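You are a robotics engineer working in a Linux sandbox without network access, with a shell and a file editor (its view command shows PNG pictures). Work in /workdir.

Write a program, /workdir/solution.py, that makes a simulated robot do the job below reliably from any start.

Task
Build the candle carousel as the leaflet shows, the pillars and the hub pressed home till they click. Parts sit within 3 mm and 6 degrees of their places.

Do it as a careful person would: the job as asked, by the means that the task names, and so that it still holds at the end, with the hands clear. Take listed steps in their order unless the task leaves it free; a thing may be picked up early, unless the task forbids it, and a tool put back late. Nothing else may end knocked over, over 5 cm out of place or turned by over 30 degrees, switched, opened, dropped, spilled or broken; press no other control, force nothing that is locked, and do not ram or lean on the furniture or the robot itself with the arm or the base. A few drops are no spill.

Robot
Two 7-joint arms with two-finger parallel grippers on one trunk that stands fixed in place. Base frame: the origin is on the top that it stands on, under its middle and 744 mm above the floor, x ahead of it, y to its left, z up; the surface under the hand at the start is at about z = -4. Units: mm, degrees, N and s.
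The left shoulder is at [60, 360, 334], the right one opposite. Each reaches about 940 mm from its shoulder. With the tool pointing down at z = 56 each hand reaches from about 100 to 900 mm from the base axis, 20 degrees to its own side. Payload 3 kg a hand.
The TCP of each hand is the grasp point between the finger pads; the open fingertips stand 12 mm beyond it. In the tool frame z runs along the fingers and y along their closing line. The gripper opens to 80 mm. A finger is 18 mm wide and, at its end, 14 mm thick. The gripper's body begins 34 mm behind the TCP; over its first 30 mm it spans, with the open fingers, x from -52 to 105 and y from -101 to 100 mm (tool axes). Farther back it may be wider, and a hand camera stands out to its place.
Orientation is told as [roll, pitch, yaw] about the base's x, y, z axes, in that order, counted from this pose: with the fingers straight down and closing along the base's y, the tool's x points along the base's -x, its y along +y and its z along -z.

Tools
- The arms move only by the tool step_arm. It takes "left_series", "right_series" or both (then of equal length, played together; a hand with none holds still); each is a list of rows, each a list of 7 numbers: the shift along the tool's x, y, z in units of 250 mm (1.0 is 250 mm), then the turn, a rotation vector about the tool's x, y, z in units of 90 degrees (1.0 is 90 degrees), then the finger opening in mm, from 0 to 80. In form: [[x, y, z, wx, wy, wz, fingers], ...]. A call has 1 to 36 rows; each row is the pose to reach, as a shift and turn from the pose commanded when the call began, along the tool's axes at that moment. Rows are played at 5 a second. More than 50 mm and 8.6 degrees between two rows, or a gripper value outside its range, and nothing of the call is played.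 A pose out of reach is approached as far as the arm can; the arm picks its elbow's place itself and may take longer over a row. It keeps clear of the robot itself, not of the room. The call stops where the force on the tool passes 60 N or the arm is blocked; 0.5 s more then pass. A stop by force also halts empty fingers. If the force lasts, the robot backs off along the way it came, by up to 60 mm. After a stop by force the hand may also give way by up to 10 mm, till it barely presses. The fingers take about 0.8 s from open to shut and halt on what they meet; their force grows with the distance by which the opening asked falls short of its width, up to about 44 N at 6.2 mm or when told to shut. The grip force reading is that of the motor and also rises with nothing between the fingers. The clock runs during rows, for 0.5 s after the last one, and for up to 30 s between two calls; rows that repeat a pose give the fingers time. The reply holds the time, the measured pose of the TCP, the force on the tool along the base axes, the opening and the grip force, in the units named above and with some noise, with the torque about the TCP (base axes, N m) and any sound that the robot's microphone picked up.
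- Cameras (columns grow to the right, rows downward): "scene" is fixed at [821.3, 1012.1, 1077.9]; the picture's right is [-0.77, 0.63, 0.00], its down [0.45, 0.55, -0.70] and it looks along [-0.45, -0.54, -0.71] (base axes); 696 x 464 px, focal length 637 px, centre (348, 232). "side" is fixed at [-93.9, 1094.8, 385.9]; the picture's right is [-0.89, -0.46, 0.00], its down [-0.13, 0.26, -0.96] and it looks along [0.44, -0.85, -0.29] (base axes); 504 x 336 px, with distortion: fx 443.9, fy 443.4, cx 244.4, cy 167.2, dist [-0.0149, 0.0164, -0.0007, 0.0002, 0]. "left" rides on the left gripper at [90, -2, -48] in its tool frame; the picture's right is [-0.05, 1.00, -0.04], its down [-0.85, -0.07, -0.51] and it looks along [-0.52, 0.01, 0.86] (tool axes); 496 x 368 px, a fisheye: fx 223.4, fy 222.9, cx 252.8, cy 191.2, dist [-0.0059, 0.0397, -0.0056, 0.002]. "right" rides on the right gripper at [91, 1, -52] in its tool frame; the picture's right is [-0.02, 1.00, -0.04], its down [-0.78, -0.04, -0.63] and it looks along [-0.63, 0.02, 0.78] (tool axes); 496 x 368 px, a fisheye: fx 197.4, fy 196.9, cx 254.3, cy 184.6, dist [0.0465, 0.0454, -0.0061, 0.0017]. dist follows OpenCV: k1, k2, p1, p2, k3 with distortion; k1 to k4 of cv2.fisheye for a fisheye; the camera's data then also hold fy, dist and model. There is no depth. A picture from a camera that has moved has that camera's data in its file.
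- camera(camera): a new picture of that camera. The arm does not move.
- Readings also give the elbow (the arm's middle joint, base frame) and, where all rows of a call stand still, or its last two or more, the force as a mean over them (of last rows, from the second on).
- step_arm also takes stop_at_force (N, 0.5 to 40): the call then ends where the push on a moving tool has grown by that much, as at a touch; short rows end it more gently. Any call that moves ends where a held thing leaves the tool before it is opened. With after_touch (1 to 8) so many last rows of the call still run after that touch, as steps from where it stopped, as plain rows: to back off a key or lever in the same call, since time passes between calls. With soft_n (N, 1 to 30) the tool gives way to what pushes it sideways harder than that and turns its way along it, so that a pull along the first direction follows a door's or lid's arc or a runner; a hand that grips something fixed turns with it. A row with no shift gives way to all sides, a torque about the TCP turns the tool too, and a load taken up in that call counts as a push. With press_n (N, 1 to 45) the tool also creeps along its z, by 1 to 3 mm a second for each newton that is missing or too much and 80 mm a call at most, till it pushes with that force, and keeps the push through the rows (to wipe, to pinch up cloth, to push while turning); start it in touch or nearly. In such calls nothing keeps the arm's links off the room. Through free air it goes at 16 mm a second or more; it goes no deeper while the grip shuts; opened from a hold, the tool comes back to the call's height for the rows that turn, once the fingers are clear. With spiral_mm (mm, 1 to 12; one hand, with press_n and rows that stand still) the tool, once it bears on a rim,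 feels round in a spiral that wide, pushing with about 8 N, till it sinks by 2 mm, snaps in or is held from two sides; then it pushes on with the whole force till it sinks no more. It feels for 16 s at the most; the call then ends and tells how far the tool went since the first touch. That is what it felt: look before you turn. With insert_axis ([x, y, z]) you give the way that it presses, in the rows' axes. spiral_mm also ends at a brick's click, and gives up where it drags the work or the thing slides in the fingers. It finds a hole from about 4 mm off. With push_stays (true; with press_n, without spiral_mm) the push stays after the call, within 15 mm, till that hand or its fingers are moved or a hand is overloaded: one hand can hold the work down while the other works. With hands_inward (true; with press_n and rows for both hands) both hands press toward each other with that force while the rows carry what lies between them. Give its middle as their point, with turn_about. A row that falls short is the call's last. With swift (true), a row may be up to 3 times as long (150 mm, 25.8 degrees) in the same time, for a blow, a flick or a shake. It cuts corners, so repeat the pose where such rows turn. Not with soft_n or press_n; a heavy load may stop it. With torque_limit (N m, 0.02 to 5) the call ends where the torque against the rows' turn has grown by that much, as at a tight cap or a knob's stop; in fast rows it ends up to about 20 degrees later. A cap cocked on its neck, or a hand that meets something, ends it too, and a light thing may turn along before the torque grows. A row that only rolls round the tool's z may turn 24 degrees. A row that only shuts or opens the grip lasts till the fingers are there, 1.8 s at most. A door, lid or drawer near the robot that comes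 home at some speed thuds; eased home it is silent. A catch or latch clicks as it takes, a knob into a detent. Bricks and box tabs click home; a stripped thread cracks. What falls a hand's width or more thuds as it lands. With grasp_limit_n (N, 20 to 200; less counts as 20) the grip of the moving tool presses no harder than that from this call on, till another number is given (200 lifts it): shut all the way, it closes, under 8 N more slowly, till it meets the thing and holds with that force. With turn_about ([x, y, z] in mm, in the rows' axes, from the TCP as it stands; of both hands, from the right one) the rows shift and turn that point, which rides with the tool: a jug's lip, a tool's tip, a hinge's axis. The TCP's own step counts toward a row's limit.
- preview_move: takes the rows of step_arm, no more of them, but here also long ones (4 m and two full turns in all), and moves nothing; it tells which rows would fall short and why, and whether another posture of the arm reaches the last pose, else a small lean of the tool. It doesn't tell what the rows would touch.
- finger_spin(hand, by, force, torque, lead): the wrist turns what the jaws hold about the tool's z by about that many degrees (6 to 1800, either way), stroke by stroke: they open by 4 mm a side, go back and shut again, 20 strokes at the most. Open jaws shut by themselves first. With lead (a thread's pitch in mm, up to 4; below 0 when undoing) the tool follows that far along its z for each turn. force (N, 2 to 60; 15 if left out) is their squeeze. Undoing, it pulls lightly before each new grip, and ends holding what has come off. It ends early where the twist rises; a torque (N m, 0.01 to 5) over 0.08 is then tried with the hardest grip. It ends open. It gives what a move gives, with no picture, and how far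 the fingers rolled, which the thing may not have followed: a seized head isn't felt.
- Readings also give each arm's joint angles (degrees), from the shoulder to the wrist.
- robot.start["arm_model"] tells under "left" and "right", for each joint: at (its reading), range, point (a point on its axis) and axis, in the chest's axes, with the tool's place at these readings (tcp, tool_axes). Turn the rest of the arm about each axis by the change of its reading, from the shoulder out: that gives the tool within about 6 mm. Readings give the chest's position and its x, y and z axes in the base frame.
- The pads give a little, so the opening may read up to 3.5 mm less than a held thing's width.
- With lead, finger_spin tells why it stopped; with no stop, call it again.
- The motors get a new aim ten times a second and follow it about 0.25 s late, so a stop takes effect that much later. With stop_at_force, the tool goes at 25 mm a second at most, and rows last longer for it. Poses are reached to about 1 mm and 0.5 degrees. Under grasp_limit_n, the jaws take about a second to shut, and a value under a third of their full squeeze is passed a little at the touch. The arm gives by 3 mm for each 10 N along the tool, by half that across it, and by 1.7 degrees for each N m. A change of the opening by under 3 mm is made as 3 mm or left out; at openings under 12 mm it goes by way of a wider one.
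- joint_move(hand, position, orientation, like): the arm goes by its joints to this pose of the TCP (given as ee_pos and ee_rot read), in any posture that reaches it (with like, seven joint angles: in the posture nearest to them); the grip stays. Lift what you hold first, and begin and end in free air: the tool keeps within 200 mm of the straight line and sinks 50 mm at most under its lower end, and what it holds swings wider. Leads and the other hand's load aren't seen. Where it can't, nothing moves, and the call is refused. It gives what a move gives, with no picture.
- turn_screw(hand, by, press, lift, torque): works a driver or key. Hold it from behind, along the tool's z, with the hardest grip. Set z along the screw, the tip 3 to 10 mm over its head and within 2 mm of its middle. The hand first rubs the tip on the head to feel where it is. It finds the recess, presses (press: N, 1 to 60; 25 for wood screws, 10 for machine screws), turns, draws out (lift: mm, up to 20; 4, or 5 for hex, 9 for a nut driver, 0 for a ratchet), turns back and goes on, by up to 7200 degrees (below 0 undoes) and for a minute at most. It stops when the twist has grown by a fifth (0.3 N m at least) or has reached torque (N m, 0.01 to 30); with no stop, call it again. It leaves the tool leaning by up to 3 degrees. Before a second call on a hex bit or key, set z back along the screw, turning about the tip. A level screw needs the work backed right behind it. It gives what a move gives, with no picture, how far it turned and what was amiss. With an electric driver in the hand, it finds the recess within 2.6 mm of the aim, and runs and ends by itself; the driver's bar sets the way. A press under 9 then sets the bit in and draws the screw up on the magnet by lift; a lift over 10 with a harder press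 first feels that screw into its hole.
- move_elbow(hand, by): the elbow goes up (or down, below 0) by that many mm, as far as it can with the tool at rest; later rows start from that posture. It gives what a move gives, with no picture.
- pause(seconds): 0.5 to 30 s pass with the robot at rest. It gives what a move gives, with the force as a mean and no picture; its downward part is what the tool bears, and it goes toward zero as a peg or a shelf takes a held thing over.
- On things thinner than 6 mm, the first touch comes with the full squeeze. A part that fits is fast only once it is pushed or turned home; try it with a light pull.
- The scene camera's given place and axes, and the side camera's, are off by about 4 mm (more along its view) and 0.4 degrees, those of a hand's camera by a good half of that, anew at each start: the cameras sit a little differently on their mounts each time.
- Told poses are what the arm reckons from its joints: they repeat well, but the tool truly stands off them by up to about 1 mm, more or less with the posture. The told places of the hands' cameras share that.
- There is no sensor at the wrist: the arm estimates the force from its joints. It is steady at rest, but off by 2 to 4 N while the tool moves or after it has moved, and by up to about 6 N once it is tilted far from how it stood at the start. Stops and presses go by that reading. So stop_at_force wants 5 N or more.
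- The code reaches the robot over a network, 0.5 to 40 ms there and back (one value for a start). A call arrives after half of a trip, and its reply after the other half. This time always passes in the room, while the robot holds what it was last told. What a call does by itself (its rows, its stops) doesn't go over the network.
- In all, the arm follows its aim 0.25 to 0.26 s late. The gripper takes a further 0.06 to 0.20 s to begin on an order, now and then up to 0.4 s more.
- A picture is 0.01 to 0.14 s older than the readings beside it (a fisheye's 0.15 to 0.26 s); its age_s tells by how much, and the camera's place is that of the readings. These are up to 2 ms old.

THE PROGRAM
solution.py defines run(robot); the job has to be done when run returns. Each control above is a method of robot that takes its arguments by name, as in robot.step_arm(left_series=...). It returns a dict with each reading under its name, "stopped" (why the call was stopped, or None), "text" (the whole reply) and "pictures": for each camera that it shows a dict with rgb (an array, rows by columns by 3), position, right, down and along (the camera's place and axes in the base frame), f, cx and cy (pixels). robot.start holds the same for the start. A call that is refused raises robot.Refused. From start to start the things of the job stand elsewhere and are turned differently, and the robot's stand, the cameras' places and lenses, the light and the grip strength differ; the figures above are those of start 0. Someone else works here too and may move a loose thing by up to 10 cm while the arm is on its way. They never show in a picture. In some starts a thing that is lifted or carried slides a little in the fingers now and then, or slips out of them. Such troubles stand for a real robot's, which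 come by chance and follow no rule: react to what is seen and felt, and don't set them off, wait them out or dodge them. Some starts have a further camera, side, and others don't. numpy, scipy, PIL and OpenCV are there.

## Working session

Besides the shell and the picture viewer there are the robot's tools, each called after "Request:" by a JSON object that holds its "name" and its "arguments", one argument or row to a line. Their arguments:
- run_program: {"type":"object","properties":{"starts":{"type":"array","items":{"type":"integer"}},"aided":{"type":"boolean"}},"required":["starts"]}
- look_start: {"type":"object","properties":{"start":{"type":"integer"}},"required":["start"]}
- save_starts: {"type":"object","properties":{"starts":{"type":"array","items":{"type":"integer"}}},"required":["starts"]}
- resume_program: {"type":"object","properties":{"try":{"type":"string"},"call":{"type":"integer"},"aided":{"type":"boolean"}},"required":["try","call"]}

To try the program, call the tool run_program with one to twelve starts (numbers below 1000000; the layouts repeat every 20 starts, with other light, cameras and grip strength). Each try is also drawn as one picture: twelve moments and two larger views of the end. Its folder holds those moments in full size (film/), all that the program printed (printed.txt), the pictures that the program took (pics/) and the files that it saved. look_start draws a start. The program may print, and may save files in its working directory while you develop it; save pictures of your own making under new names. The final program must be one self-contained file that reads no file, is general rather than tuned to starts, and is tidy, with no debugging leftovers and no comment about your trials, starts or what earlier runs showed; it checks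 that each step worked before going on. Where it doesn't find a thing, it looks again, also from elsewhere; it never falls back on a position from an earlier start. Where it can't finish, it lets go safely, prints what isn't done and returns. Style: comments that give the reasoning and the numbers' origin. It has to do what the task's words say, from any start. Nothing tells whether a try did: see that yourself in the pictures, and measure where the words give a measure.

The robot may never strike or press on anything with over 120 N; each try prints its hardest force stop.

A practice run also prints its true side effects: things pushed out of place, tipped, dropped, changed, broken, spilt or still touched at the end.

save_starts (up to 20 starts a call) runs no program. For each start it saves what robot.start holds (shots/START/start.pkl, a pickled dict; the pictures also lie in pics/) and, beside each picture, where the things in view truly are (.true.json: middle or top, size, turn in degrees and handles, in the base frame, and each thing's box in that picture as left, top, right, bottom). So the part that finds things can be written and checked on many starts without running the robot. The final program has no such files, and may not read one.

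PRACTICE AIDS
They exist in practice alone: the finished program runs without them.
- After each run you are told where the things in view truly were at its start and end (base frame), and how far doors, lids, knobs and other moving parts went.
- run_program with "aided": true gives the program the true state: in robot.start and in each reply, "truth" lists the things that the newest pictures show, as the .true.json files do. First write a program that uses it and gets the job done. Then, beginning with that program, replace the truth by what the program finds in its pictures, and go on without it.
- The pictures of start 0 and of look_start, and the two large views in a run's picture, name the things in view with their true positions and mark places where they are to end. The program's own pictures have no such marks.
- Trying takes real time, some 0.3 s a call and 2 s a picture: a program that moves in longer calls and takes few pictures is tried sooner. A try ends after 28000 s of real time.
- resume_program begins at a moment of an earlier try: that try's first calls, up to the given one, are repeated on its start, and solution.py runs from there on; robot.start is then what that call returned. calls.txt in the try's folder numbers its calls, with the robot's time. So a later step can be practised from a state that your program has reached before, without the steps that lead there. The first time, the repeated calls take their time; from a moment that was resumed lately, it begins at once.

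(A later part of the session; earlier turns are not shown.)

```bash
cd /workdir && cat dev/lab.py dev/x_arm.py dev/e3.py dev/t12.py dev/sheet.py; ls runs runs/007_start0 runs/007_start0/pics | head -80; cat start0/pics/000_scene.true.json 2>/dev/null | head -50; ls shots/0 shots/0/pics
```

```text
import pickle,glob,sys,time
src=''.join(open(f).read() for f in sorted(glob.glob('/workdir/src/*.py')))
open('/tmp/lab_src.py','w').write(src)
exec(compile(src,'/tmp/lab_src.py','exec'))
np.set_printoptions(suppress=True,precision=2,linewidth=200)
def loadrun(path,gains=True):
    log=pickle.load(open(path,'rb')); cams={}; V={}
    for tag,p,T,w in log:
        key=p['f'],p['cx']; Th=p.get('holder',T); wh=p.get('hw',w); T=p.get('tool',T); w=p.get('w',w)
        if key not in cams:
            cams[key]=Camera(p,T); cams[key].gains=white_balance(p['rgb'])
        V[tag]=View(cams[key],p,w); V[tag].truth=p.get('truth'); V[tag].raw=p['rgb']; V[tag].holder=Th; V[tag].hw=wh; V[tag].tag=tag
    return V
def truth(v,n): return [t for t in v.truth if t['name']==n]
def tpose(t): return upright((*t['centre'][:2],t['foot_top_z'][0]),t['yaw'])
def overlay(v,items,size=480,pad=8,edges=True):
    "items: (line, T)"
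    items=[(l,T) for l,T in items if len(l.points)]
    if not items: return np.zeros((size,size,3),np.uint8)
    P=np.vstack([v.pixels(apply(T,l.points)) for l,T in items]); c=(P.min(0)+P.max(0))/2; r=(P.max(0)-P.min(0)).max()/2+pad; k=size/2/r
    M=np.array([[-k,0,size/2+k*c[0]],[0,-k,size/2+k*c[1]]])
    im=cv2.warpAffine(v.rgb,M,(size,size),flags=cv2.INTER_CUBIC); im=(255*np.clip(im/np.percentile(im,99.5),0,1)**0.8).astype(np.uint8)[:,:,::-1].copy()
    for l,T in items:
        ok=(np.abs(l.misses(T))<1.2)&(l.trust>0.15) if hasattr(l,'edges') else np.ones(len(l.points),bool)
        for p,o in zip(v.pixels(apply(T,l.points)),ok):
            q=M@np.r_[p,1]; cv2.circle(im,(int(q[0]*16),int(q[1]*16)),16,(255,255,0) if o else (255,0,255),-1,cv2.LINE_AA,4)
    return im
def save(ims,path,cols=4):
    ims=list(ims)
    pad=lambda m,h,w:np.pad(m,((0,h-m.shape[0]),(0,w-m.shape[1]),(0,0)))
    rows=[np.hstack([pad(m,max(k.shape[0] for k in ims[i:i+cols]),m.shape[1]) for m in ims[i:i+cols]]) for i in range(0,len(ims),cols)]
    cv2.imwrite(path,np.vstack([pad(r,r.shape[0],max(k.shape[1] for k in rows)) for r in rows]))
STARTS=[0,1,2,3,5,6,7,8,9,12,19]
def calrun(s):
    "views of run 006 with calibrated cameras; returns V, scale, base pose"
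    import os
    V=loadrun(f'/workdir/runs/006_start{s}/log.pkl'); f=f'/tmp/cal{s}.pkl'
    t=truth(V['right_cal0'],'carousel base')[0]; sc=t['size'][0]/200
    if os.path.exists(f): M=pickle.load(open(f,'rb'))
    else:
        M={}
        for h in ('right','left'):
            vs=[V[f'{h}_cal{i}'] for i in range(4)]; cam=vs[0].camera; find_pads(cam,[V[h+'_survey']])
            if h=='left' and s in (2,5,6,9,19): vs=[V['left_survey'],V['left_tray0']]; calibrate(cam,vs,Shape(base_solids(),sc),tpose(truth(V['left_survey'],'carousel base')[0] if truth(V['left_survey'],'carousel base') else t),.003)
            else: calibrate(cam,vs,Shape(base_solids(),sc),tpose(t),.003)
            M[h]=cam.mount
        pickle.dump(M,open(f,'wb'))
    for h in M: V[h+'_survey'].camera.mount=M[h]
    return V,sc,tpose(t)
def crop(v,pt,half,size=380,aspect=1.0,up=UP):
    "upright plane through pt facing the camera, ticks each 10 mm"
    x=unit(np.cross(pt-v.eye,up)); y=-up if aspect<1 else np.cross(unit(pt-v.eye),x); W=int(size*aspect)
    P=pt+np.linspace(-half*aspect,half*aspect,W)[None,:,None]*x+np.linspace(-half,half,size)[:,None,None]*y
    im=cv2.remap(v.rgb,v.pixels(P).astype(np.float32),None,cv2.INTER_CUBIC)
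    im=(255*np.clip(im/np.percentile(im,99.5),0,1)**.7).astype(np.uint8)[:,:,::-1].copy()
    for t in np.arange(-(half//10)*10,half,10):
        u=int((t+half)/2/half*size); cv2.line(im,(0,u),(12 if t==0 else 6,u),(0,255,255)); u=u-size//2+W//2; cv2.line(im,(u,0),(u,12 if t==0 else 6),(0,255,255))
    return im
def top(v,c,half,size=640):
    g=np.linspace(half,-half,size); P=np.asarray(c,float)+g[:,None,None]*vec(1,0,0)+g[None,:,None]*vec(0,1,0)
    im=cv2.remap(v.rgb,v.pixels(P).astype(np.float32),None,cv2.INTER_CUBIC)
    return (255*np.clip(im/np.percentile(im,99.5),0,1)**.7).astype(np.uint8)[:,:,::-1].copy()
def tri(obs,z=None):
    "obs: (view,(x,y) in the 180-degree-rotated picture)"
    from scipy.optimize import least_squares
    f=lambda p:np.concatenate([v.pixels(p)-(np.array(v.raw.shape[1::-1])-1-px) for v,px in obs]+([[p[2]-z]] if z is not None else []))
    r=least_squares(f,vec(*obs[0][0].eye[:2],30)); return r.x,r.fun
def holders(s): return {t:(p.get('holder'),p.get('hw')) for t,p,T,w in pickle.load(open(f'/workdir/runs/006_start{s}/log.pkl','rb'))}
NAMES={'carousel base':'base','spindle':'spindle','carousel disc':'disc','fir tree':'tree','toadstool':'toadstool','wooden bell':'bell','three-armed crown':'crown','vane':'vane','small red candle':'candle'}
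def true_pose(t,sc):
    k=NAMES[t['name']]
    if k=='vane': return pose(vec(*t['centre'][:2],t['foot_top_z'][0]+3.2)-polar(44.4*sc,t['yaw']),turn(UP*t['yaw'])@turn((0,2,0)))
    if k=='crown': return upright(vec(*t['centre'])-polar(18.5*sc,t['yaw'],10.5*sc),t['yaw']+30)
    return tpose(t)
import pickle
np.set_printoptions(suppress=True,precision=2,linewidth=200)
class XArm:
    def __init__(s,robot,name):
        s.r=robot; s.n=name; st=robot.start
        import os
        if 'arm_model' in st: s.chain=Chain(st['arm_model'][name],pose(st['chest position'],np.array(st['chest axes']).T))
        s.take(st); s.g=s.w
    def take(s,o):
        s.o=o; s.T=pose(o[s.n+'_ee_pos'],Rotation.from_euler('xyz',o[s.n+'_ee_rot'],degrees=True).as_matrix()@FINGERS_DOWN)
        s.w=o[s.n+'_gripper_width']; s.F=np.array(o[s.n+'_wrist_force']); s.q=np.array(o[s.n+'_joint angles'])
        extra=[l for l in o['text'].split('\n') if not l.startswith(('left_','right_','chest','clock','left joints','right joints','stops so'))]
        if extra: print('   >>',extra)
        return o
    def go(s,T=None,g=None,v=40,w=8,hold=0,**k):
        T=s.T if T is None else T
        if g is not None: s.g=g
        D=inverse(s.T)@T; rv=turn_of(D[:3,:3])
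        n=int(min(36-hold,max(1,np.ceil(norm(D[:3,3])/v),np.ceil(norm(rv)/w))))
        rows=[[*map(float,D[:3,3]*t/250),*map(float,rv*t/90),float(s.g)] for t in list(np.arange(1,n+1)/n)+[1]*hold]
        return s.take(s.r.step_arm(**{s.n+'_series':rows},**k))
    def jm(s,T):
        Q=s.chain.postures(T)
        if not Q: print('no IK',T[:3,3]); return False
        try:
            t0=s.o['clock']
            s.take(s.r.joint_move(hand=s.n,position=T[:3,3].tolist(),orientation=Rotation.from_matrix(T[:3,:3]@FINGERS_DOWN).as_euler('xyz',degrees=True).tolist(),like=Q[0].tolist()))
            print('jm',s.n,T[:3,3],'err',s.T[:3,3]-T[:3,3],'dq',(s.q-Q[0]).round(0),'q',s.q,'t',round(s.o['clock']-t0,1)); return True
        except s.r.Refused as e: print('refused',e); return False
    def pic(s):
        s.take(s.r.pause(seconds=0.5))
        o=s.r.camera(camera=s.n); s.co=o; p=o['pictures'][s.n]; p['tool']=s.T; p['w']=s.w; p['truth']=o.get('truth'); return p
def run(robot):
    L=XArm(robot,'left'); R=XArm(robot,'right'); log=[]
    tr=robot.start['truth']
    G=lambda n,i=0:[t for t in tr if t['name']==n][i]
    CAM=vec(88,0,-52)
    def shot(a,tag,h=None):
        p=a.pic(); h=h or a; h.take(a.o); p['holder']=h.T; p['hw']=h.w; log.append((tag,p,a.T,a.w))
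    for a,y in ((L,450),(R,-300)): a.g=80; a.go(pose((400,y,400),tool_axes(0,20))); shot(a,a.n+'_survey')
    b=vec(*G('carousel base')['centre'][:2],0)
    for a in (R,L):
        h=bearing(b-a.chain.shoulder); a.jm(pose(b+UP*350,tool_axes(h-90,0)))
        for i,(yaw,tilt,z,g) in enumerate(((-90,0,100,80),(0,40,130,50),(0,0,70,20),(90,0,100,80))):
            if a.g!=g: a.go(g=g)
            a.jm(pose(b+polar(15,h+yaw,z),tool_axes(h+yaw,tilt))); shot(a,f'{a.n}_cal{i}')
        a.go(shifted(a.T,UP*250)); a.jm(pose((400,-450 if a is R else 450,400),tool_axes(0,20)))
    def watch(a,sign):
        Rw=tool_axes(90*sign,-55); a.jm(pose(vec(420,-sign*130,330)-Rw@CAM,Rw))
    def do(a,b,tag,xy,z,yaw,tilt,sign,pts,g=45):
        T=pose(vec(*xy,z),tool_axes(yaw,tilt)); a.go(g=g); H=pose(vec(*xy,max(z+230,320)),T[:3,:3])
        if not a.jm(H): return
        a.go(shifted(T,UP*45)); shot(a,tag+'_hover')
        for k in range(2): a.go(T,v=15)
        shot(a,tag+'_at')
        a.go(g=0); print(tag,'width',a.w,a.F,a.o[a.n+'_gripper_force']); a.go(shifted(T,UP*40),v=10); shot(a,tag+'_lift')
        a.go(H); shot(a,tag+'_held')
        W=pose(vec(420,sign*90,470),tool_axes(pts[0][1],0)); a.jm(W)
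        for i,(d,yaw,tilt) in enumerate(pts):
            Rm=tool_axes(yaw,tilt); a.go(pose(vec(420,sign*(25 if tag in('crown','vane') else 0),330)-Rm[:,2]*d,Rm)); shot(b,f'{tag}_show{i}',a)
        a.go(W); a.jm(H); a.go(shifted(T,UP*30)); a.go(shifted(T,UP*30)); a.go(T,v=5,stop_at_force=8); a.go(g=g); a.go(H); pickle.dump(log,open('log.pkl','wb'))
    watch(R,1)
    t=G('small red candle',1); do(L,R,'candle',t['centre'][:2],t['foot_top_z'][0]+50,10,0,1,[(25,-90,0),(35,-90,-35)],g=26)
    do(L,R,'pillar',(472.8,495.7),138,-80,0,1,[(20,-90,0),(70,-90,0),(125,-90,0),(130,-90,-35)],g=34)
    L.jm(pose(vec(420,350,400),tool_axes(0,0))); R.jm(pose(vec(420,-300,400),tool_axes(0,0)))
    watch(L,-1)
    do(R,L,'hub',(281.3,-110.3),33,0,0,-1,[(15,90,0),(15,90,-35),(15,90,20)],g=76)
    t=G('vane',3); c=vec(*t['centre'])-polar(28,t['yaw']); do(R,L,'vane',c[:2],t['foot_top_z'][1]-6,t['yaw']+180,0,-1,[(15,90,0),(15,60,0),(15,120,0),(25,20,0),(15,90,-40)],g=30)
    do(R,L,'crown',(413.7,-83.2),31,-14,0,-1,[(10,90,0),(10,90,-40),(10,60,-20)],g=44)
    print(' '*3000)
from lab import *
N=dict(base=1,leaflet=1,disc=1,crown=1,hub=1,vane=6,pillar=3,toadstool=1,bell=1,tree=1,candle=3,spindle=1)
def stances(k,z):
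    per,stp={'base':(120,8),'disc':(360,12),'crown':(120,6),'hub':(60,10),'vane':(360,6),'spindle':(360,30)}.get(k,(1,1))
    h={'base':0,'leaflet':0,'crown':11,'vane':13.2}.get(k,4.7); lean={'spindle':2.5,'vane':2}.get(k,0)
    return [pose((0,0,z+h),turn(UP*a)@turn((0,lean,0))) for a in (range(0,per,stp) if k!='leaflet' else range(-30,31,4))]
for s in map(int,sys.argv[1:]):
    V,sc,B=calrun(s); vs=[v for k,v in V.items() if 'cal' not in k]; SH={k:Shape(v,1 if k=='leaflet' else sc) for k,v in SOLIDS.items()}
    tr={}
    for v in vs:
        for t in v.truth:
            if t['name'] in NAMES: tr.setdefault(NAMES[t['name']],[]).append(true_pose(t,sc))
    known=[]; print('start',s)
    for k,n in N.items():
        t0=time.time(); sh=SH[k]; C=likely_places(sh,vs,stances(k,B[2,3]),vec(350,0,0),720); t1=time.time(); res=[]
        for i,T in enumerate(C):
            if any(o.distance(apply(inverse(P)@T,sh.skin)).min()<-3 for o,P in known if norm(P[:3,3]-T[:3,3])<o.radius+sh.radius): continue
            mid=apply(T,sh.middle); near=sorted(vs,key=lambda v:norm(v.eye-mid))[:3 if k!='leaflet' else 8]
            S=Sighting([(sh,np.eye(4))],near,T,(6,6,6,8,8,10) if k=='crown' else (15,15,3,1,1,6) if k=='leaflet' else (6,6,3,3,3,10),known,pose(mid),reach=14 if k=='leaflet' else 8 if k=='crown' else 5)
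            res.append((S.agreement,i,S.pose))
            if len(res)>=n+4: break
        res.sort(key=lambda r:-r[0]); known+=[(sh,r[2]) for r in res[:n]]
        err=[min(norm(apply(r[2],sh.middle)-apply(P,sh.middle)) for P in tr[k]) for r in res[:n]] if k in tr else [0]
        print(' ',k,f'{t1-t0:.1f}s {time.time()-t1:.1f}s worst true {res[n-1][0]:.2f} rank {max(r[1] for r in res[:n])} best false {res[n][0] if len(res)>n else 0:.2f} err {max(err):.1f}',(res[0][2][:3,3],round(bearing(res[0][2][:3,0]))) if k=='leaflet' else '')
import sys
from PIL import Image, ImageDraw
def sheet(files,out,cols=3,scale=1.0,rot=False):
    ims=[Image.open(f).convert('RGB') for f in files]
    w,h=int(ims[0].width*scale),int(ims[0].height*scale)
    W=Image.new('RGB',(w*cols,h*((len(ims)+cols-1)//cols)))
    for i,(f,m) in enumerate(zip(files,ims)):
        if rot: m=m.rotate(180)
        m=m.resize((w,h),Image.LANCZOS); ImageDraw.Draw(m).text((3,3),f.split('/')[-1],fill=(255,255,0))
        W.paste(m,((i%cols)*w,(i//cols)*h))
    W.save(out)
if __name__=='__main__':
    a=sys.argv[1:]; sheet(a[4:],a[0],int(a[1]),float(a[2]),a[3]=='1')
runs:
002_start0
003_start0
004_start9
005_start4
006_start0
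006_start1
006_start100
006_start12
006_start17
006_start19
006_start2
006_start3
006_start5
006_start6
006_start7
006_start8
006_start9
007_start0

runs/007_start0:
calls.txt
film
film.png
log.pkl
pics
printed.txt
solution.py

runs/007_start0/pics:
000_left.json
000_left.png
000_right.json
000_right.png
000_scene.json
000_scene.png
000_side.json
000_side.png
003_left.json
003_left.png
007_right.json
007_right.png
012_right.json
012_right.png
017_right.json
017_right.png
021_right.json
021_right.png
026_right.json
026_right.png
034_left.json
034_left.png
039_left.json
039_left.png
044_left.json
044_left.png
049_left.json
049_left.png
059_left.json
059_left.png
064_left.json
064_left.png
069_left.json
069_left.png
072_left.json
072_left.png
077_right.json
077_right.png
080_right.json
080_right.png
095_left.json
095_left.png
100_left.json
100_left.png
104_left.json
104_left.png
108_left.json
108_left.png
112_right.json
112_right.png
shots/0:
pics
start.pkl

shots/0/pics:
000_left.json
000_left.png
000_left.true.json
000_right.json
000_right.png
000_right.true.json
000_scene.json
000_scene.png
000_scene.true.json
000_side.json
000_side.png
000_side.true.json
```

View /workdir/start0/pics/000_scene.png

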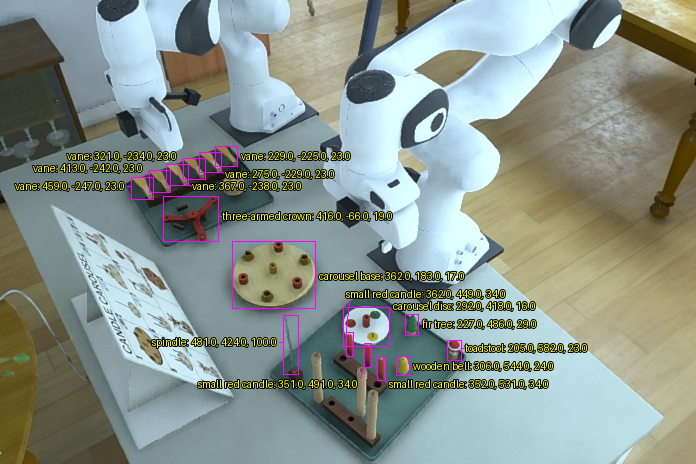

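```bash
cd /workdir && cat shots/0/pics/000_scene.true.json | python3 -c "
import json,sys
d=json.load(sys.stdin)
print(type(d), d.keys() if isinstance(d,dict) else '')
L=d if isinstance(d,list) else d.get('things')
for t in L[:5]: print(t)
print(set(k for t in L for k in t))
"; head -c 1500 runs/007_start0/printed.txt; python3 -c "
import pickle
s=pickle.load(open('shots/0/start.pkl','rb')); print(s.keys()); print(s['text'][:600])"
```

```text
<class 'dict'> dict_keys(['time_s', 'things'])
{'name': 'carousel base', 'centre': [362.0, 183.0, 17.0], 'size': [185.0, 185.0, 43.0], 'yaw': -105.0, 'tilt': 0, 'foot_top_z': [-4.0, 39.0], 'box': [232, 241, 315, 308]}
{'name': 'spindle', 'centre': [481.0, 424.0, 100.0], 'size': [13.0, 13.0, 199.0], 'yaw': -81.0, 'tilt': 3, 'foot_top_z': [0.0, 200.0], 'box': [283, 315, 298, 374]}
{'name': 'carousel disc', 'centre': [292.0, 418.0, 16.0], 'size': [96.0, 96.0, 31.0], 'yaw': -76.0, 'tilt': 0, 'foot_top_z': [1.0, 32.0], 'box': [343, 307, 389, 346]}
{'name': 'fir tree', 'centre': [227.0, 486.0, 29.0], 'size': [25.0, 25.0, 57.0], 'yaw': -48.0, 'tilt': 0, 'foot_top_z': [1.0, 58.0], 'box': [405, 314, 418, 335]}
{'name': 'toadstool', 'centre': [205.0, 582.0, 23.0], 'size': [26.0, 26.0, 44.0], 'yaw': 109.0, 'tilt': 0, 'foot_top_z': [1.0, 45.0], 'box': [447, 340, 461, 360]}
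{'size', 'foot_top_z', 'tilt', 'name', 'centre', 'yaw', 'box'}
jm right [362. 183. 350.] err [-0.2  0.2 -0.5] dq [-2.  0.  2. -0. -1.  0.  0.] q [ 59.1  12.1   2.  100.1  -0.7  67.9  90.3] t 2.7
jm right [375.11 175.71 100.  ] err [0.39 0.69 0.4 ] dq [-0.  0.  0. -0. -0.  0.  0.] q [ 59.2  31.3   0.3 111.   -0.5  37.7  88.8] t 1.4
jm right [369.29 196.11 130.  ] err [ 0.51  0.19 -0.4 ] dq [-1.  0.  2. -0. -2.  0.  1.] q [ 59.8  60.7   2.2  51.9  -1.7 107.4   0.8] t 2.8
jm right [369.29 196.11  70.  ] err [ 0.11 -0.11  0.3 ] dq [-0. -0.  0.  0. -1. -0.  1.] q [ 60.8  36.6   0.2 107.2  -0.6  36.2   0.5] t 2.4
jm right [348.89 190.29 100.  ] err [-0.09  0.21  0.4 ] dq [-3. -0.  3.  0. -2.  0.  1.] q [ 59.6  31.2   2.7 111.3  -2.2  37.5 -87.3] t 2.8
jm right [ 400. -450.  400.] err [-0.5 -0.5  0.2] dq [ 1. -0. -1.  0. -0.  0.  0.] q [-11.6 -24.2  -0.7 131.   -4.3  92.8 -11.6] t 2.9
jm left [362. 183. 350.] err [0.2 0.  0.5] dq [-0. -0.  0. -0. -0.  0.  0.] q [ 30.1 -36.7   0.3 150.5   0.   66.2 -89.7] t 30.9
jm left [354.42 170.06 100.  ] err [-0.32  0.14 -0.1 ] dq [-2. -0.  2.  0. -0. -0.  1.] q [ 31.   -1.4   1.9 165.   -0.3  16.4 -87. ] t 1.9
jm left [374.94 175.42 130.  ] err [ 0.36 -0.12  0.4 ] dq [ 2. -0. -2. -0.  1. -0. -1.] q [ 32.6  13.2  -2.3 133.8   0.6  72.9  -0.6] t 2.8
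jm left [374.94 175.42  70.  ] err [-0.04 -0.42 -0.3 ] dq [ 2.  0. -2.  0.  1. -0. -0.] q [ 32.4   7.2  -1.7 161.7   0.9  10.9  -0.5] t 2.2
jm left [369.58 195.94 100.  ] err [-0.08  0.46  0.3 ] dq [ 9. -0. -9.  0. -1. -0.  0.] q [ 36.8  -1.5  -9.1 165.1  -0.6  1dict_keys(['stopped', 'text', 'clock', 'left_ee_pos', 'left_ee_rot', 'left_wrist_force', 'left_ft_torque', 'left_gripper_width', 'left_gripper_force', 'left_joint angles', 'left_elbow', 'right_ee_pos', 'right_ee_rot', 'right_wrist_force', 'right_ft_torque', 'right_gripper_width', 'right_gripper_force', 'right_joint angles', 'right_elbow', 'chest position', 'chest axes', 'pictures', 'arm_model'])
clock: 0.0
left_ee_pos: [313.5, 436.0, 314.2]
left_ee_rot: [0.1, 0.1, 0.1]
left_wrist_force: [0.0, 0.0, 0.0]
left_ft_torque: [0.0, 0.0, 0.0]
left_gripper_width: 80.0
left_gripper_force: 0.1
left_joint angles: [4.1, -57.7, -19.4, 165.5, -17.3, 71.6, -0.9]
left_elbow: [-163.0, 402.9, 569.0]
right_ee_pos: [485.2, 0.3, 323.2]
right_ee_rot: [0.0, 0.0, 0.0]
right_wrist_force: [0.0, 0.0, 0.0]
right_ft_torque: [0.0, 0.0, 0.0]
right_gripper_width: 80.0
right_gripper_force: 0.0
right_joint angles: [35.7, 2.2, 4.7, 117.2, -0.2, 60.6, 40.4]
right_elbow: [132.9, -299.8, 647.2]
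chest position: [-0.1, -0.1, 
```

```bash
cd /workdir && rm dev/fake.py && cat > dev/replay.py <<'EOF'
"replay(run, own=True): runs the run's own solution.py (or the current src) against its recorded replies; returns its globals"
import os,sys,subprocess,pickle,io,contextlib
os.environ['REPLAY']='1'
class End(BaseException): pass
class Tape:
    class Refused(Exception): pass
    def __init__(s,log,upto): s.log=log; s.start=log[0][2]; s.i=0; s.upto=upto
    def __getattr__(s,name):
        def f(**k):
            s.i+=1
            if s.i>=len(s.log) or s.i>s.upto or s.log[s.i][0]!=name: raise End()
            o=s.log[s.i][2]
            if isinstance(o,str): raise s.Refused(o)
            return o
        return f
def replay(run,upto=1e9,own=True,quiet=True):
    p=f'/workdir/runs/{run}/solution.py'
    if not own:
        tail=[l for l in open(p) if l.startswith('RESUME=')]; p=f'/tmp/rp_{os.getpid()}.py'
        subprocess.run(['python3','/workdir/dev/build.py','out='+p],capture_output=True); open(p,'a').write(''.join(tail))
    G={'__name__':'sol'}; exec(compile(open(p).read(),p,'exec'),G)
    with contextlib.redirect_stdout(io.StringIO() if quiet else sys.stdout):
        try: G['run'](Tape(pickle.load(open(f'/workdir/runs/{run}/log.pkl','rb')),upto-(G['RESUME'][0] if G['RESUME'] else 0)))
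        except End: pass
    return G
EOF
cat > dev/show.py <<'EOF'
"show.py run n1 n2 ... : overlays of the sightings made at these call numbers"
from lab import *
from replay import replay
ns=list(map(int,sys.argv[2:])); G=replay(sys.argv[1],max(ns)); ims=[]
for n,tag,S in G['SIGHTS']:
    if n in ns:
        for v in S.views:
            im=overlay(v,[(l,v.tool@S.pose if S.in_hand else S.pose) for l in S.lines if l.view is v],400)
            cv2.putText(im,f'{n} {tag} pic{v.n}',(3,14),0,.5,(0,255,255)); ims.append(im)
save(ims,'/workdir/v/a.png')
EOF
```

```text
(no output)
```

Request:
{"name": "run_program", "arguments": {
  "starts": [0],
  "aided": true
}}

```text
start 0: the program ran to its end; ended at 143 s after 97 calls; force stops 0; side effects: none; picture: runs/008_start0/film.png
truly, at the start (base frame, mm): carousel base middle [362.0, 183.0, 17.0], turned -105.0 degrees; spindle middle [481.0, 424.0, 100.0], turned -81.0 degrees; carousel disc middle [292.0, 418.0, 16.0], turned -76.0 degrees; fir tree middle [227.0, 486.0, 29.0], turned -48.0 degrees; toadstool middle [205.0, 582.0, 23.0], turned 109.0 degrees; wooden bell middle [306.0, 544.0, 24.0], turned 148.0 degrees; three-armed crown middle [416.0, -66.0, 19.0], turned 76.0 degrees; vane middle [229.0, -225.0, 23.0], turned -95.0 degrees; vane middle [275.0, -229.0, 23.0], turned -95.0 degrees; vane middle [321.0, -234.0, 23.0], turned -95.0 degrees; vane middle [367.0, -238.0, 23.0], turned -95.0 degrees; vane middle [413.0, -242.0, 23.0], turned -95.0 degrees; vane middle [459.0, -247.0, 23.0], turned -95.0 degrees; small red candle middle [352.0, 531.0, 34.0], turned -41.0 degrees; small red candle middle [351.0, 491.0, 34.0], turned -1.0 degrees; small red candle middle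 [362.0, 449.0, 34.0], turned 20.0 degrees
truly, at the end (base frame, mm): carousel base middle [362.0, 183.0, 17.0], turned -105.0 degrees; spindle middle [360.0, 184.0, 116.0], turned -131.0 degrees; carousel disc middle [292.0, 418.0, 16.0], turned -76.0 degrees; fir tree middle [227.0, 486.0, 29.0], turned -48.0 degrees; toadstool middle [205.0, 581.0, 23.0], turned 109.0 degrees; wooden bell middle [306.0, 544.0, 24.0], turned 148.0 degrees; three-armed crown middle [416.0, -66.0, 19.0], turned 76.0 degrees; vane middle [229.0, -225.0, 23.0], turned -95.0 degrees; vane middle [275.0, -229.0, 23.0], turned -95.0 degrees; vane middle [321.0, -234.0, 23.0], turned -95.0 degrees; vane middle [367.0, -238.0, 23.0], turned -95.0 degrees; vane middle [413.0, -242.0, 23.0], turned -95.0 degrees; vane middle [459.0, -247.0, 23.0], turned -95.0 degrees; small red candle middle [352.0, 531.0, 34.0], turned -41.0 degrees; small red candle middle [351.0, 491.0, 34.0], turned -1.0 degrees; small red candle middle [362.0, 449.0, 34.0], turned 20.0 degrees
```

```bash
cd /workdir && cut -c1-260 runs/008_start0/printed.txt | grep -v '^ *$'
```

```text
[28 31s]   search base [[362.0, 182.0, -11.0]] 2.5s
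[28 31s]   adopt [362.6 182.4  -3.1] lean 0.0 yaw 15.5 scale 0.9222 [array([ 0.9, -0.2,  3.5]), array([ 1.2, -1.5,  1. ])] | true mid-mine [-0.6  0.6 -8. ] foot -4.0 tilt 0 yaw -105.0
[28 31s]   adopt [362.5 182.   -0.4] lean 0.0 yaw 15.5 scale 0.9187 [array([ 0.9, -0.2,  3.5]), array([ 0.8, -1.3,  1.4])] | true mid-mine [ -0.5   1.  -10.6] foot -4.0 tilt 0 yaw -105.0
[28 31s]   search disc [[292.0, 417.0, 2.0]] 1.0s
[28 31s]   search crown [[411.0, -82.0, 12.0]] 0.9s
[28 31s]   search hub [[281.0, -110.0, 1.0]] 0.8s
[28 31s]   search vane [[278.0, -188.0, 11.0], [372.0, -196.0, 11.0], [326.0, -192.0, 12.0], [465.0, -205.0, 10.0], [418.0, -201.0, 11.0], [233.0, -183.0, 11.0]] 1.5s
[28 31s]   search pillar [[474.0, 495.0, 2.0], [433.0, 568.0, 3.0], [448.0, 614.0, 4.0]] 4.0s
[28 31s]   search tree [[228.0, 485.0, 2.0]] 1.0s
[28 31s]   search candle [[363.0, 448.0, 3.0], [351.0, 490.0, 3.0], [352.0, 531.0, 1.0]] 1.6s
[28 31s]   search toadstool [[205.0, 580.0, 1.0]] 1.2s
[28 31s]   search bell [[306.0, 543.0, 2.0]] 1.5s
[28 31s]   search spindle [[477.0, 426.0, 3.0]] 4.7s
[28 31s]   search leaflet [[571.0, 178.0, -3.0]] 0.2s
[43 71s]   adopt [362.1 183.   -3.1] lean 0.0 yaw 15.4 scale 0.9277 [array([ 0.9, -0.2,  3.5]), array([ 1. , -0.8,  1.2])] | true mid-mine [-0.1 -0.  -8.1] foot -4.0 tilt 0 yaw -105.0
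[43 71s]   adopt [362.1 183.   -3.2] lean 0.0 yaw 15.4 scale 0.9278 [array([ 0.9, -0.2,  3.5]), array([ 1. , -0.8,  1.2])] | true mid-mine [-0.1 -0.  -8. ] foot -4.0 tilt 0 yaw -105.0
[60 96s]   adopt [361.4 183.3  -3.6] lean 0.0 yaw 15.4 scale 0.9259 [array([0.6, 0.2, 3. ]), array([ 1. , -0.8,  1.2])] | true mid-mine [ 0.6 -0.3 -7.6] foot -4.0 tilt 0 yaw -105.0
[60 96s]   adopt [361.4 183.3  -3.4] lean 0.0 yaw 15.4 scale 0.9247 [array([0.6, 0.2, 3.1]), array([ 1. , -0.8,  1.2])] | true mid-mine [ 0.6 -0.3 -7.7] foot -4.0 tilt 0 yaw -105.0
[60 96s] MOUNT spindle 1
[60 96s] PICK spindle left [482. 422. 180.] yaw 14 tilt 1 cost 0.1 q [ -8. -12.   0. 147.  -3.  47.   8.] cpu 28
[65 105s]   sight spindle agr 0.86 n 72 d [ 0.5 -1.1 -0.4] rot [-0.3 -0.2  0.1]  | true mid-mine [ 1.3  0.6 -1.7] foot 0.0 tilt 3 yaw -81.0
[67 108s]   feel False miss [0.2 0.  0.6] dF [ 0.8 -0.9  0.2]
[69 109s]   sight spindle agr 0.87 n 194 d [ 0.9  0.1 -3. ] rot [-0.2  0.6  0.3]  | true mid-mine [-0.6  0.2  1.3] foot 0.0 tilt 3 yaw -81.0
[72 112s]   width 5.5 exp 5.5
[72 112s] PLACE spindle left [361. 183. 193.] yaw -29 tilt -0 cost 0.0 q [ 30. -28.   0. 161.   0.  46.   1.] cpu 28
[75 115s]   held spindle agr 0.94 n 116 tcp [ 0.   0.2 -0.4] rot [ 0.1  0.5 -0. ] foot [ 1.6 -0.2 -0.5] w 5.5 | true mid-mine [-0.5  0.2  0.6] foot 66.0 tilt 0 yaw -126.0
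[75 115s]   sight base agr 0.98 n 386 d [-0.1  0.7 -0. ] rot [0. 0. 0.]  | true mid-mine [ 0.7 -0.9 -7.7] foot -4.0 tilt 0 yaw -105.0
[81 119s]   held spindle agr 0.93 n 116 tcp [ 0.2  0.  -0.1] rot [ 0. -0.  0.] foot [ 0.1 -0.  -0.1] w 5.5 | true mid-mine [-0.3  0.5  0.3] foot 44.0 tilt 1 yaw -127.0
[81 119s]   sight base agr 0.98 n 806 d [-0.  -0.1 -0.1] rot [0. 0. 0.]  | true mid-mine [ 0.8 -0.9 -7.7] foot -4.0 tilt 0 yaw -105.0
[84 123s]   feel False miss [ 0.1 -0.3 -0.3] dF [ 0.3  0.7 -0.4]
[88 126s]   sight spindle agr 0.85 n 79 d [ 0.7 -0.4  0. ] rot [-0.1 -0.8 -0. ] in seat [ 0.4 -0.5 -1.7] lean 0.7 yaw -30.0 | true mid-mine [-0.6  0.5  2.4] foot 16.0 tilt 1 yaw -131.0
[88 126s] MOUNT disc 1
[88 126s] PICK disc left [291. 418.  28.] yaw 164 tilt 15 cost 1.3 q [-103.   12.   65.  164. -151.   -2.  -84.] cpu 29
[89 128s] !! disc: the left arm has no free way to [291. 418.  78.]
[89 128s] MOUNT disc 1
[89 128s] PICK disc left [291. 418.  28.] yaw -16 tilt -15 cost 0.4 q [-103.   12.   65.  164. -151.   -2.   96.] cpu 30
[89 128s] !! disc: the left arm has no free way to [291. 418.  78.]
[89 128s] MOUNT disc 1
[89 128s] PICK disc right [291. 418.  28.] yaw 74 tilt -15 cost 3.7 q [73. 60. -0. 66.  1. 38. -1.] cpu 31
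[94 139s] !! disc: joint_move was refused: it found no way there; nothing moved
[94 139s] MOUNT disc 1
[94 139s] PICK disc right [291. 418.  28.] yaw -106 tilt 15 cost 5.1 q [  73.   60.   -0.   66.    1.   38. -181.] cpu 32
[97 143s] !! disc: joint_move was refused: it found no way there; nothing moved
^^^^^^^^^^^^^^^^^^^^^
                            for angle in (90, 210, 330)], grip)
                            ^^^^^^^^^^^^^^^^^^^^^^^^^^^^^^^^^^^
  File "solution.py", line 1462, in move_part
    self.pick(plan_move(self.world, self.arms, things, seats, grip, self.failures)[0], grip)
    ~~~~~~~~~^^^^^^^^^^^^^^^^^^^^^^^^^^^^^^^^^^^^^^^^^^^^^^^^^^^^^^^^^^^^^^^^^^^^^^^^^^^^^^^
  File "solution.py", line 1621, in <lambda>
    old=getattr(cls,name); setattr(cls,name,lambda s,*a,**k:f(old,s,*a,**k))
                                                            ~^^^^^^^^^^^^^^
  File "solution.py", line 1656, in _
    r=old(s,stand,grip)
  File "solution.py", line 1482, in pick
    arm.travel(shifted(stand.tool, UP * stand.rise), stand.posture)
    ~~~~~~~~~~^^^^^^^^^^^^^^^^^^^^^^^^^^^^^^^^^^^^^^^^^^^^^^^^^^^^^
  File "solution.py", line 1130, in travel
    reply = self.call("joint_move", hand=self.name, position=T[:3, 3].tolist(),
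                      orientation=angles.tolist(), like=joints.tolist())
  File "solution.py", line 1000, in call
    raise Failed(f"{control} was refused: {refusal}") from None
<run_path>.Failed: joint_move was refused: it found no way there; nothing moved
```

```bash
cd /workdir/dev && cat > t13.py <<'EOF'
from lab import *
log=pickle.load(open('/workdir/runs/008_start0/log.pkl','rb'))
st=log[0][2]
for h in ('left','right'):
    print(h,st['arm_model'][h]['range'])
for i in range(88,98):
    n,k,o=log[i]; print(i,n,{a:np.round(b) if not isinstance(b,str) else b for a,b in k.items() if 'series' not in a}, o if isinstance(o,str) else (o.get('clock'),o.get('left_joint angles'),o.get('right_joint angles'),o.get('left_elbow')))
ch=Chain(st['arm_model']['left'],pose(st['chest position'],np.array(st['chest axes']).T))
for r in (160,200,240,280,320):
  for tilt in (0,15,30,45):
    print(r,tilt,[ (q.round(),round(ch.margin(q))) for z in (30,100) for q in ch.postures(pose((60+r,360,z),tool_axes(0,tilt)))[:1]])
EOF
python3 t13.py; cut -d' ' -f1-4 ../runs/008_start0/calls.txt | head -62 | tr '\n' ';'
```

```text
left [[-164.0, 164.0], [-99.0, 99.0], [-164.0, 164.0], [6.0, 174.0], [-164.0, 164.0], [-33.0, 179.0], [-209.0, 119.0]]
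right [[-164.0, 164.0], [-99.0, 99.0], [-164.0, 164.0], [6.0, 174.0], [-164.0, 164.0], [-33.0, 179.0], [-209.0, 119.0]]
88 camera {'camera': 'left'} (None, None, None, None)
89 step_arm {} (128.2, [29.4, -27.9, 1.1, 162.4, 0.5, 44.6, 0.6], [-44.0, -33.5, 0.0, 136.4, 0.2, 77.3, -4.2], [-6.0, 396.2, 651.9])
90 step_arm {} (131.6, [29.3, -32.6, 1.1, 159.2, 0.6, 52.4, 0.5], [-44.0, -33.5, 0.0, 136.4, 0.2, 77.3, -4.2], [-28.1, 408.0, 645.1])
91 joint_move {'hand': 'left', 'position': array([330., 620., 430.]), 'orientation': array([ 0., -0., 40.]), 'like': array([-44., -34.,  -0., 137.,   0.,  77.,  -4.])} (134.3, [-44.0, -33.5, -0.1, 136.5, 0.2, 77.1, -4.3], [-44.0, -33.5, 0.0, 136.4, 0.2, 77.3, -4.2], [-15.9, 287.1, 643.0])
92 step_arm {} (136.0, [-43.9, -33.5, -0.1, 136.5, 0.1, 77.1, -4.2], [-44.0, -33.5, 0.0, 136.4, 0.2, 77.3, -4.2], [-15.9, 287.1, 643.0])
93 joint_move {'hand': 'right', 'position': array([ 681., -196.,  357.]), 'orientation': array([ 0., -8., 17.]), 'like': array([ 15.,  11.,  -0., 102.,   0.,  59.,  -3.])} (138.7, [-43.9, -33.5, -0.1, 136.5, 0.1, 77.1, -4.2], [13.6, 11.2, 1.2, 102.3, 0.1, 58.9, -2.3], [-15.9, 287.1, 643.0])
94 joint_move {'hand': 'right', 'position': array([291., 418., 118.]), 'orientation': array([  0., -15.,  74.]), 'like': array([73., 56., -0., 68.,  1., 41., -1.])} it found no way there; nothing moved
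95 step_arm {} (140.4, [-43.9, -33.5, -0.1, 136.5, 0.1, 77.1, -4.2], [13.5, 10.0, 1.3, 98.1, 0.1, 64.2, -2.3], [-15.9, 287.1, 643.0])
96 joint_move {'hand': 'right', 'position': array([603., 166., 256.]), 'orientation': array([-12.,  -0., 135.]), 'like': array([ 43.,  35.,   1.,  82.,   0.,  51., -92.])} (143.1, [-43.9, -33.5, -0.1, 136.5, 0.1, 77.1, -4.2], [41.6, 35.2, 3.0, 82.4, -1.4, 50.9, -90.8], [-15.9, 287.1, 643.0])
97 joint_move {'hand': 'right', 'position': array([291., 418.,  78.]), 'orientation': array([  -0.,   15., -106.]), 'like': array([  73.,   60.,   -0.,   66.,    1.,   38., -181.])} it found no way there; nothing moved
160 0 []
160 15 []
160 30 []
160 45 [(array([ -0.,  14.,   0., 165.,  -0.,  46.,  -0.]), 9), (array([ -0.,  -4.,   0., 168.,  -0.,  61.,  -0.]), 6)]
200 0 [(array([ -23.,   14.,    2.,  167., -124.,    1.,  103.]), 7)]
200 15 []
200 30 [(array([ -0.,   9.,  -0., 169.,  -0.,  32.,  -0.]), 5), (array([ -0., -10.,   0., 171.,  -0.,  49.,  -0.]), 3)]
200 45 [(array([ -0.,  16.,   0., 159.,  -0.,  50.,  -0.]), 15), (array([ -0.,   1.,   0., 161.,  -0.,  63.,  -0.]), 13)]
240 0 [(array([ 17.,  14.,   4., 166., 100.,  -1., -80.]), 8)]
240 15 [(array([ -0.,   8.,  -0., 172.,  -0.,  15.,  -0.]), 2)]
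240 30 [(array([ -0.,  12.,  -0., 162.,  -0.,  36.,  -0.]), 12), (array([ -0.,  -4.,   0., 164.,  -0.,  50.,  -0.]), 10)]
240 45 [(array([ -0.,  19.,   0., 152.,  -0.,  54.,  -0.]), 22), (array([ -0.,   6.,   0., 154.,  -0.,  65.,  -0.]), 20)]
280 0 [(array([ 15.,  14.,   2., 166.,  69.,  -1., -52.]), 8)]
280 15 [(array([ -0.,  11.,  -0., 165.,  -0.,  19.,  -0.]), 9), (array([ -0.,  -7.,   0., 168.,  -0.,  34.,  -0.]), 6)]
280 30 [(array([ -0.,  15.,   0., 155.,  -0.,  40.,  -0.]), 19), (array([ -0.,   1.,   0., 157.,  -0.,  52.,  -0.]), 17)]
280 45 [(array([ -0.,  23.,   0., 144.,  -0.,  58.,  -0.]), 30), (array([ -0.,  10.,   0., 147.,  -0.,  68.,  -0.]), 27)]
320 0 [(array([ -0.,  14.,   0., 167.,   0.,  -1.,  -0.]), 7), (array([ -0.,  -5.,   0., 170.,   0.,  15.,  -0.]), 4)]
320 15 [(array([ -0.,  14.,  -0., 159.,  -0.,  23.,  -0.]), 15), (array([ -0.,  -1.,   0., 161.,   0.,  36.,  -0.]), 13)]
320 30 [(array([ -0.,  18.,   0., 148.,  -0.,  43.,  -0.]), 26), (array([ -0.,   6.,   0., 150.,  -0.,  54.,  -0.]), 24)]
320 45 [(array([ -0.,  26.,   0., 137.,  -0.,  62.,  -0.]), 37), (array([ -0.,  15.,   0., 139.,  -0.,  71.,  -0.]), 35)]
1 2.1 s joint_move;2 5.3 s joint_move;3 6.8 s joint_move;4 7.8 s pause;5 7.8 s camera;6 9.3 s joint_move;7 10.3 s pause;8 10.3 s camera;9 12.5 s joint_move;10 13.5 s pause;11 13.5 s camera;12 14.9 s joint_move;13 15.9 s pause;14 15.9 s camera;15 18.4 s joint_move;16 21.0 s joint_move;17 22.5 s joint_move;18 23.5 s pause;19 23.5 s camera;20 24.9 s joint_move;21 25.9 s pause;22 25.9 s camera;23 27.4 s joint_move;24 28.4 s pause;25 28.4 s camera;26 29.8 s joint_move;27 30.8 s pause;28 30.8 s camera;29 54.5 s joint_move;30 55.5 s pause;31 55.5 s camera;32 56.8 s step_arm;33 59.8 s joint_move;34 60.8 s pause;35 60.8 s camera;36 62.1 s step_arm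;37 64.7 s joint_move;38 65.7 s pause;39 65.7 s camera;40 67.2 s step_arm;41 70.1 s joint_move;42 71.1 s pause;43 71.1 s camera;44 74.3 s joint_move;45 76.6 s joint_move;46 79.6 s joint_move;47 80.6 s pause;48 80.6 s camera;49 82.0 s step_arm;50 85.6 s joint_move;51 86.6 s pause;52 86.6 s camera;53 87.8 s step_arm;54 90.0 s joint_move;55 91.0 s pause;56 91.0 s camera;57 92.6 s step_arm;58 95.5 s joint_move;59 96.5 s pause;60 96.5 s camera;61 100.0 s step_arm;62 102.7 s joint_move;
```

View /workdir/runs/008_start0/film.png

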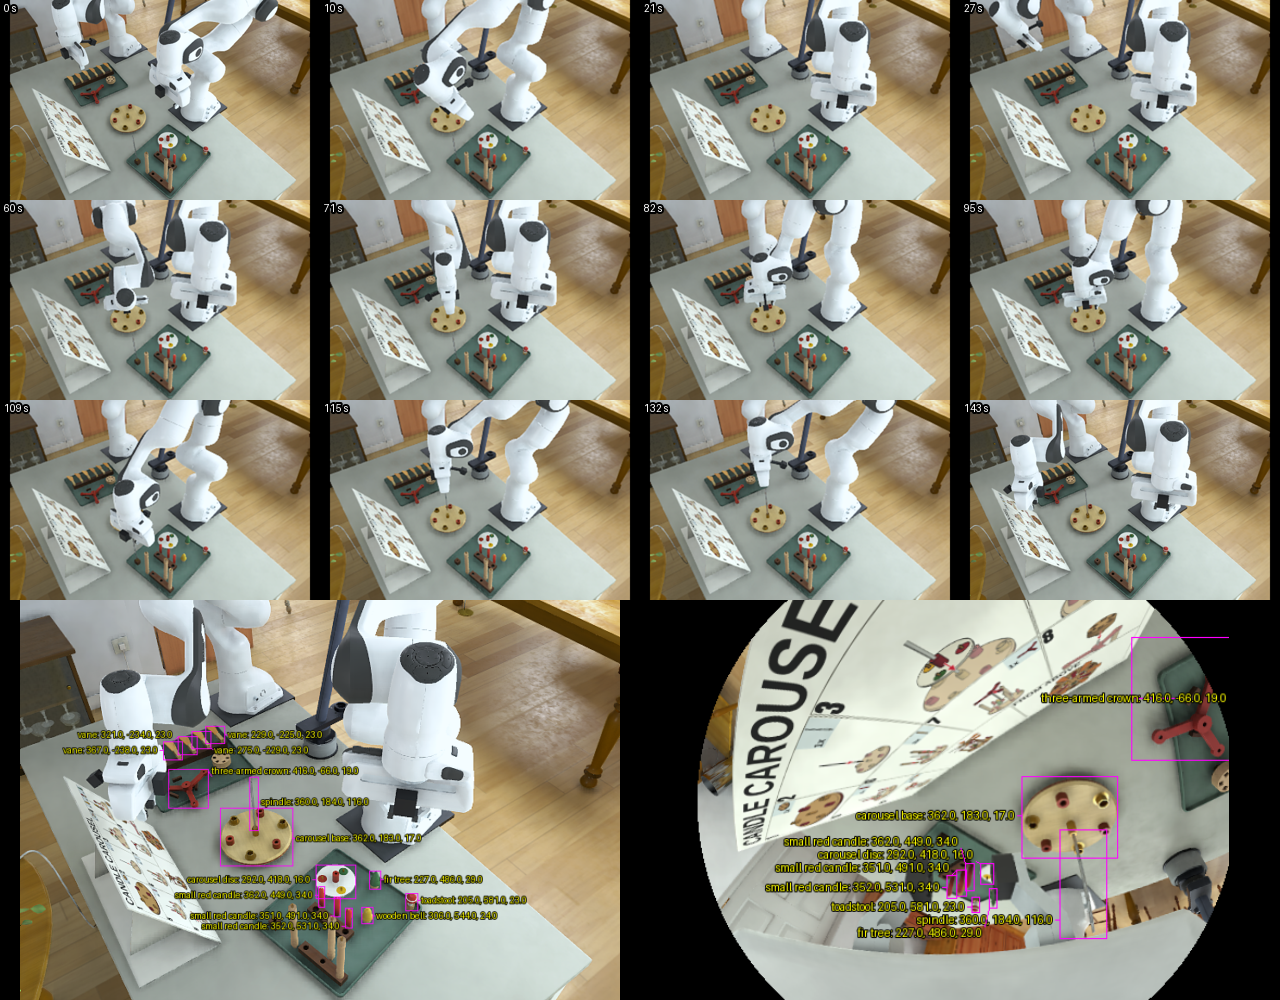

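```bash
cd /workdir && cat > dev/ed.py <<'EOF'
def sub(f,a,b):
    import glob
    p=glob.glob(f'/workdir/src/{f}*.py')[0] if '/' not in f else f; s=open(p).read()
    assert s.count(a)==1,(f,s.count(a),a[:80]); open(p,'w').write(s.replace(a,b))
def span(f,a,z,b):
    "replace from a up to (not including) z"
    import glob
    p=glob.glob(f'/workdir/src/{f}*.py')[0] if '/' not in f else f; s=open(p).read()
    assert s.count(a)==1,(f,s.count(a),a[:80]); i=s.index(a); j=s.index(z,i+1) if z else len(s); open(p,'w').write(s[:i]+b+s[j:])
EOF
cd dev && python3 - <<'EOF'
from ed import *
span('c','    def margin','    def solve','''    def is_easy(self, joints):
        """Whether the elbow is up and every joint has some degrees left for corrections."""
        return joints is not None and abs(joints[2]) < 20 and np.minimum(joints - self.low, self.high - joints).min() > 4

''')
sub('c','if joints is not None and all(','if self.is_easy(joints) and all(')
sub('i','''                # The margin leaves room for the corrections that the pictures will ask for.
                if joints is None or chain.margin(joints) < 5 or self''','''                if not chain.is_easy(joints) or self''')
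span('h','    def line(','    def feel(','''    def line(self, path, speed=150.0, dwell=0, **options):
        """Moves straight to a pose, or through a list of them, at speed (mm/s), then stands for dwell rows."""
        stops = [np.eye(4), *(inverse(self.pose) @ np.reshape(path, (-1, 4, 4)))]
        rows = []
        for A, B in zip(stops, stops[1:]):
            count = max(5 * norm((B - A)[:3, 3]) / speed, norm(turn_of(A[:3, :3].T @ B[:3, :3])) / 8)
            count = int(np.clip(np.ceil(count), 1, (36 - dwell) // (len(stops) - 1)))
            poses = [between(A, B, (k + 1) / count) for k in range(count)]
            rows += [np.r_[T[:3, 3] / 250, turn_of(T[:3, :3]) / 90, self.opening].tolist() for T in poses]
        return self.call("step_arm", **{self.name + "_series": rows + rows[-1:] * dwell}, **options)

    def move(self, path, speed=150.0):
        """A move through free air."""
        stopped = self.line(path, speed)["stopped"]
        if stopped:
            self.call("pause", seconds=1)  # emptied fingers need this long to show it
            raise Failed(f"the {self.name} arm stopped: {stopped}")

''')
span('h','    def is_clear(','        # Short legs','''    def room(self, tool, balls):
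        """How far the hand and what it holds stay from the balls."""
        load = self.gap(self.held.shape, tool @ self.held.local, balls) if self.held else np.inf
        return min(load, self.gap(self.hand(self.width), tool, balls))

    def is_clear(self, joints, balls):
        return self.room(self.chain.forward(joints)[0], balls) > TRAVEL_GAP and self.link_gap(joints, balls) > 5

    def ways_up(self, joints, balls):
        """Yields the ways from this posture up into clear air, as (tool poses, last posture).

        The elbow can't fold all the way, so close to the shoulder they bend outward.
        """
        path = [self.chain.forward(joints)[0]]
        outward = unit((path[0][:3, 3] - self.chain.shoulder) * (1, 1, 0))
        for _ in range(9):
            if self.is_clear(joints, balls):
                yield path, joints
            for out in (0, 15, 35):
                T = shifted(path[-1], 40 * UP + out * outward)
                higher = self.chain.solve(T, joints)
                if self.chain.is_easy(higher) and (not out or self.room(T, balls) > 8):
                    break
            else:
                return
            path, joints = [*path, T], higher

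    def route(self, posture):
        """The lowest way to a posture: (path up, posture after crossing over, path down), or None."""
        balls = self.surroundings()
        pairs = product(self.ways_up(self.joints, balls), self.ways_up(posture, balls))
        for (up, first), (down, last) in sorted(pairs, key=lambda pair: np.hypot(len(pair[0][0]), len(pair[1][0]))):
            shares = np.linspace(0, 1, 3 + int(np.abs((last - first) * (2, 2, 2, 2, 1, 1, 0.5)).max() / 4))
            if all(self.is_clear(first + share * (last - first), balls) for share in [*shares[3::4], *shares]):
                return up[1:], last, down[-2::-1]
        return None

    def travel(self, posture, route=None):
        """Rises as far as needed, crosses over by the joints and comes down to the posture."""
        route = route or self.route(posture)
        if route is None:
            raise Failed(f"the {self.name} arm has no free way")
        up, last, down = route
        if up:
            self.move(up, 210)
''')
sub('h','''        if norm(goal[:3, 3] - self.pose[:3, 3]) > 3:
            self.move(goal)
''','''        if down:
            self.move(down)
''')
sub('h','self.travel(self.rest)','self.travel(self.chain.postures(self.rest)[0])')
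sub('h','pose((330, 620 * self.side, 430), tool_axes(40 * self.side))','pose((240, 690 * self.side, 470), tool_axes(60 * self.side))')
span('h','        for goal in choices:','    def look_around','''        balls = self.surroundings()
        for goal in choices:
            for posture in self.chain.postures(goal)[:1] if self.room(goal, balls) > TRAVEL_GAP else []:
                route = self.is_clear(posture, balls) and self.route(posture)
                if route:
                    self.travel(posture, route)
                    return self.look()
        return None

''')
sub('a','from functools import cached_property\n','from functools import cached_property\nfrom itertools import product\n')
p='/workdir/src/k_build.py'; s=open(p).read(); s=s.replace('arm.travel(shifted(stand.tool, UP * stand.rise), stand.posture)','arm.travel(stand.posture)'); open(p,'w').write(s)
sub('i','if self.arm.ways_up(joints, self.balls):','if any(self.arm.ways_up(joints, self.balls)):')
sub('i','''                self.cost = max(14 - gap, 0) ** 2 / 6 + max(norm(wrist) - 620, 0) / 40
''','''                self.cost = max(14 - gap, 0) ** 2 / 6 + max(norm(wrist) - 620, 0) / 15
''')
EOF
cd .. && python3 dev/build.py stop=pillar
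```

```text
1715 lines
```

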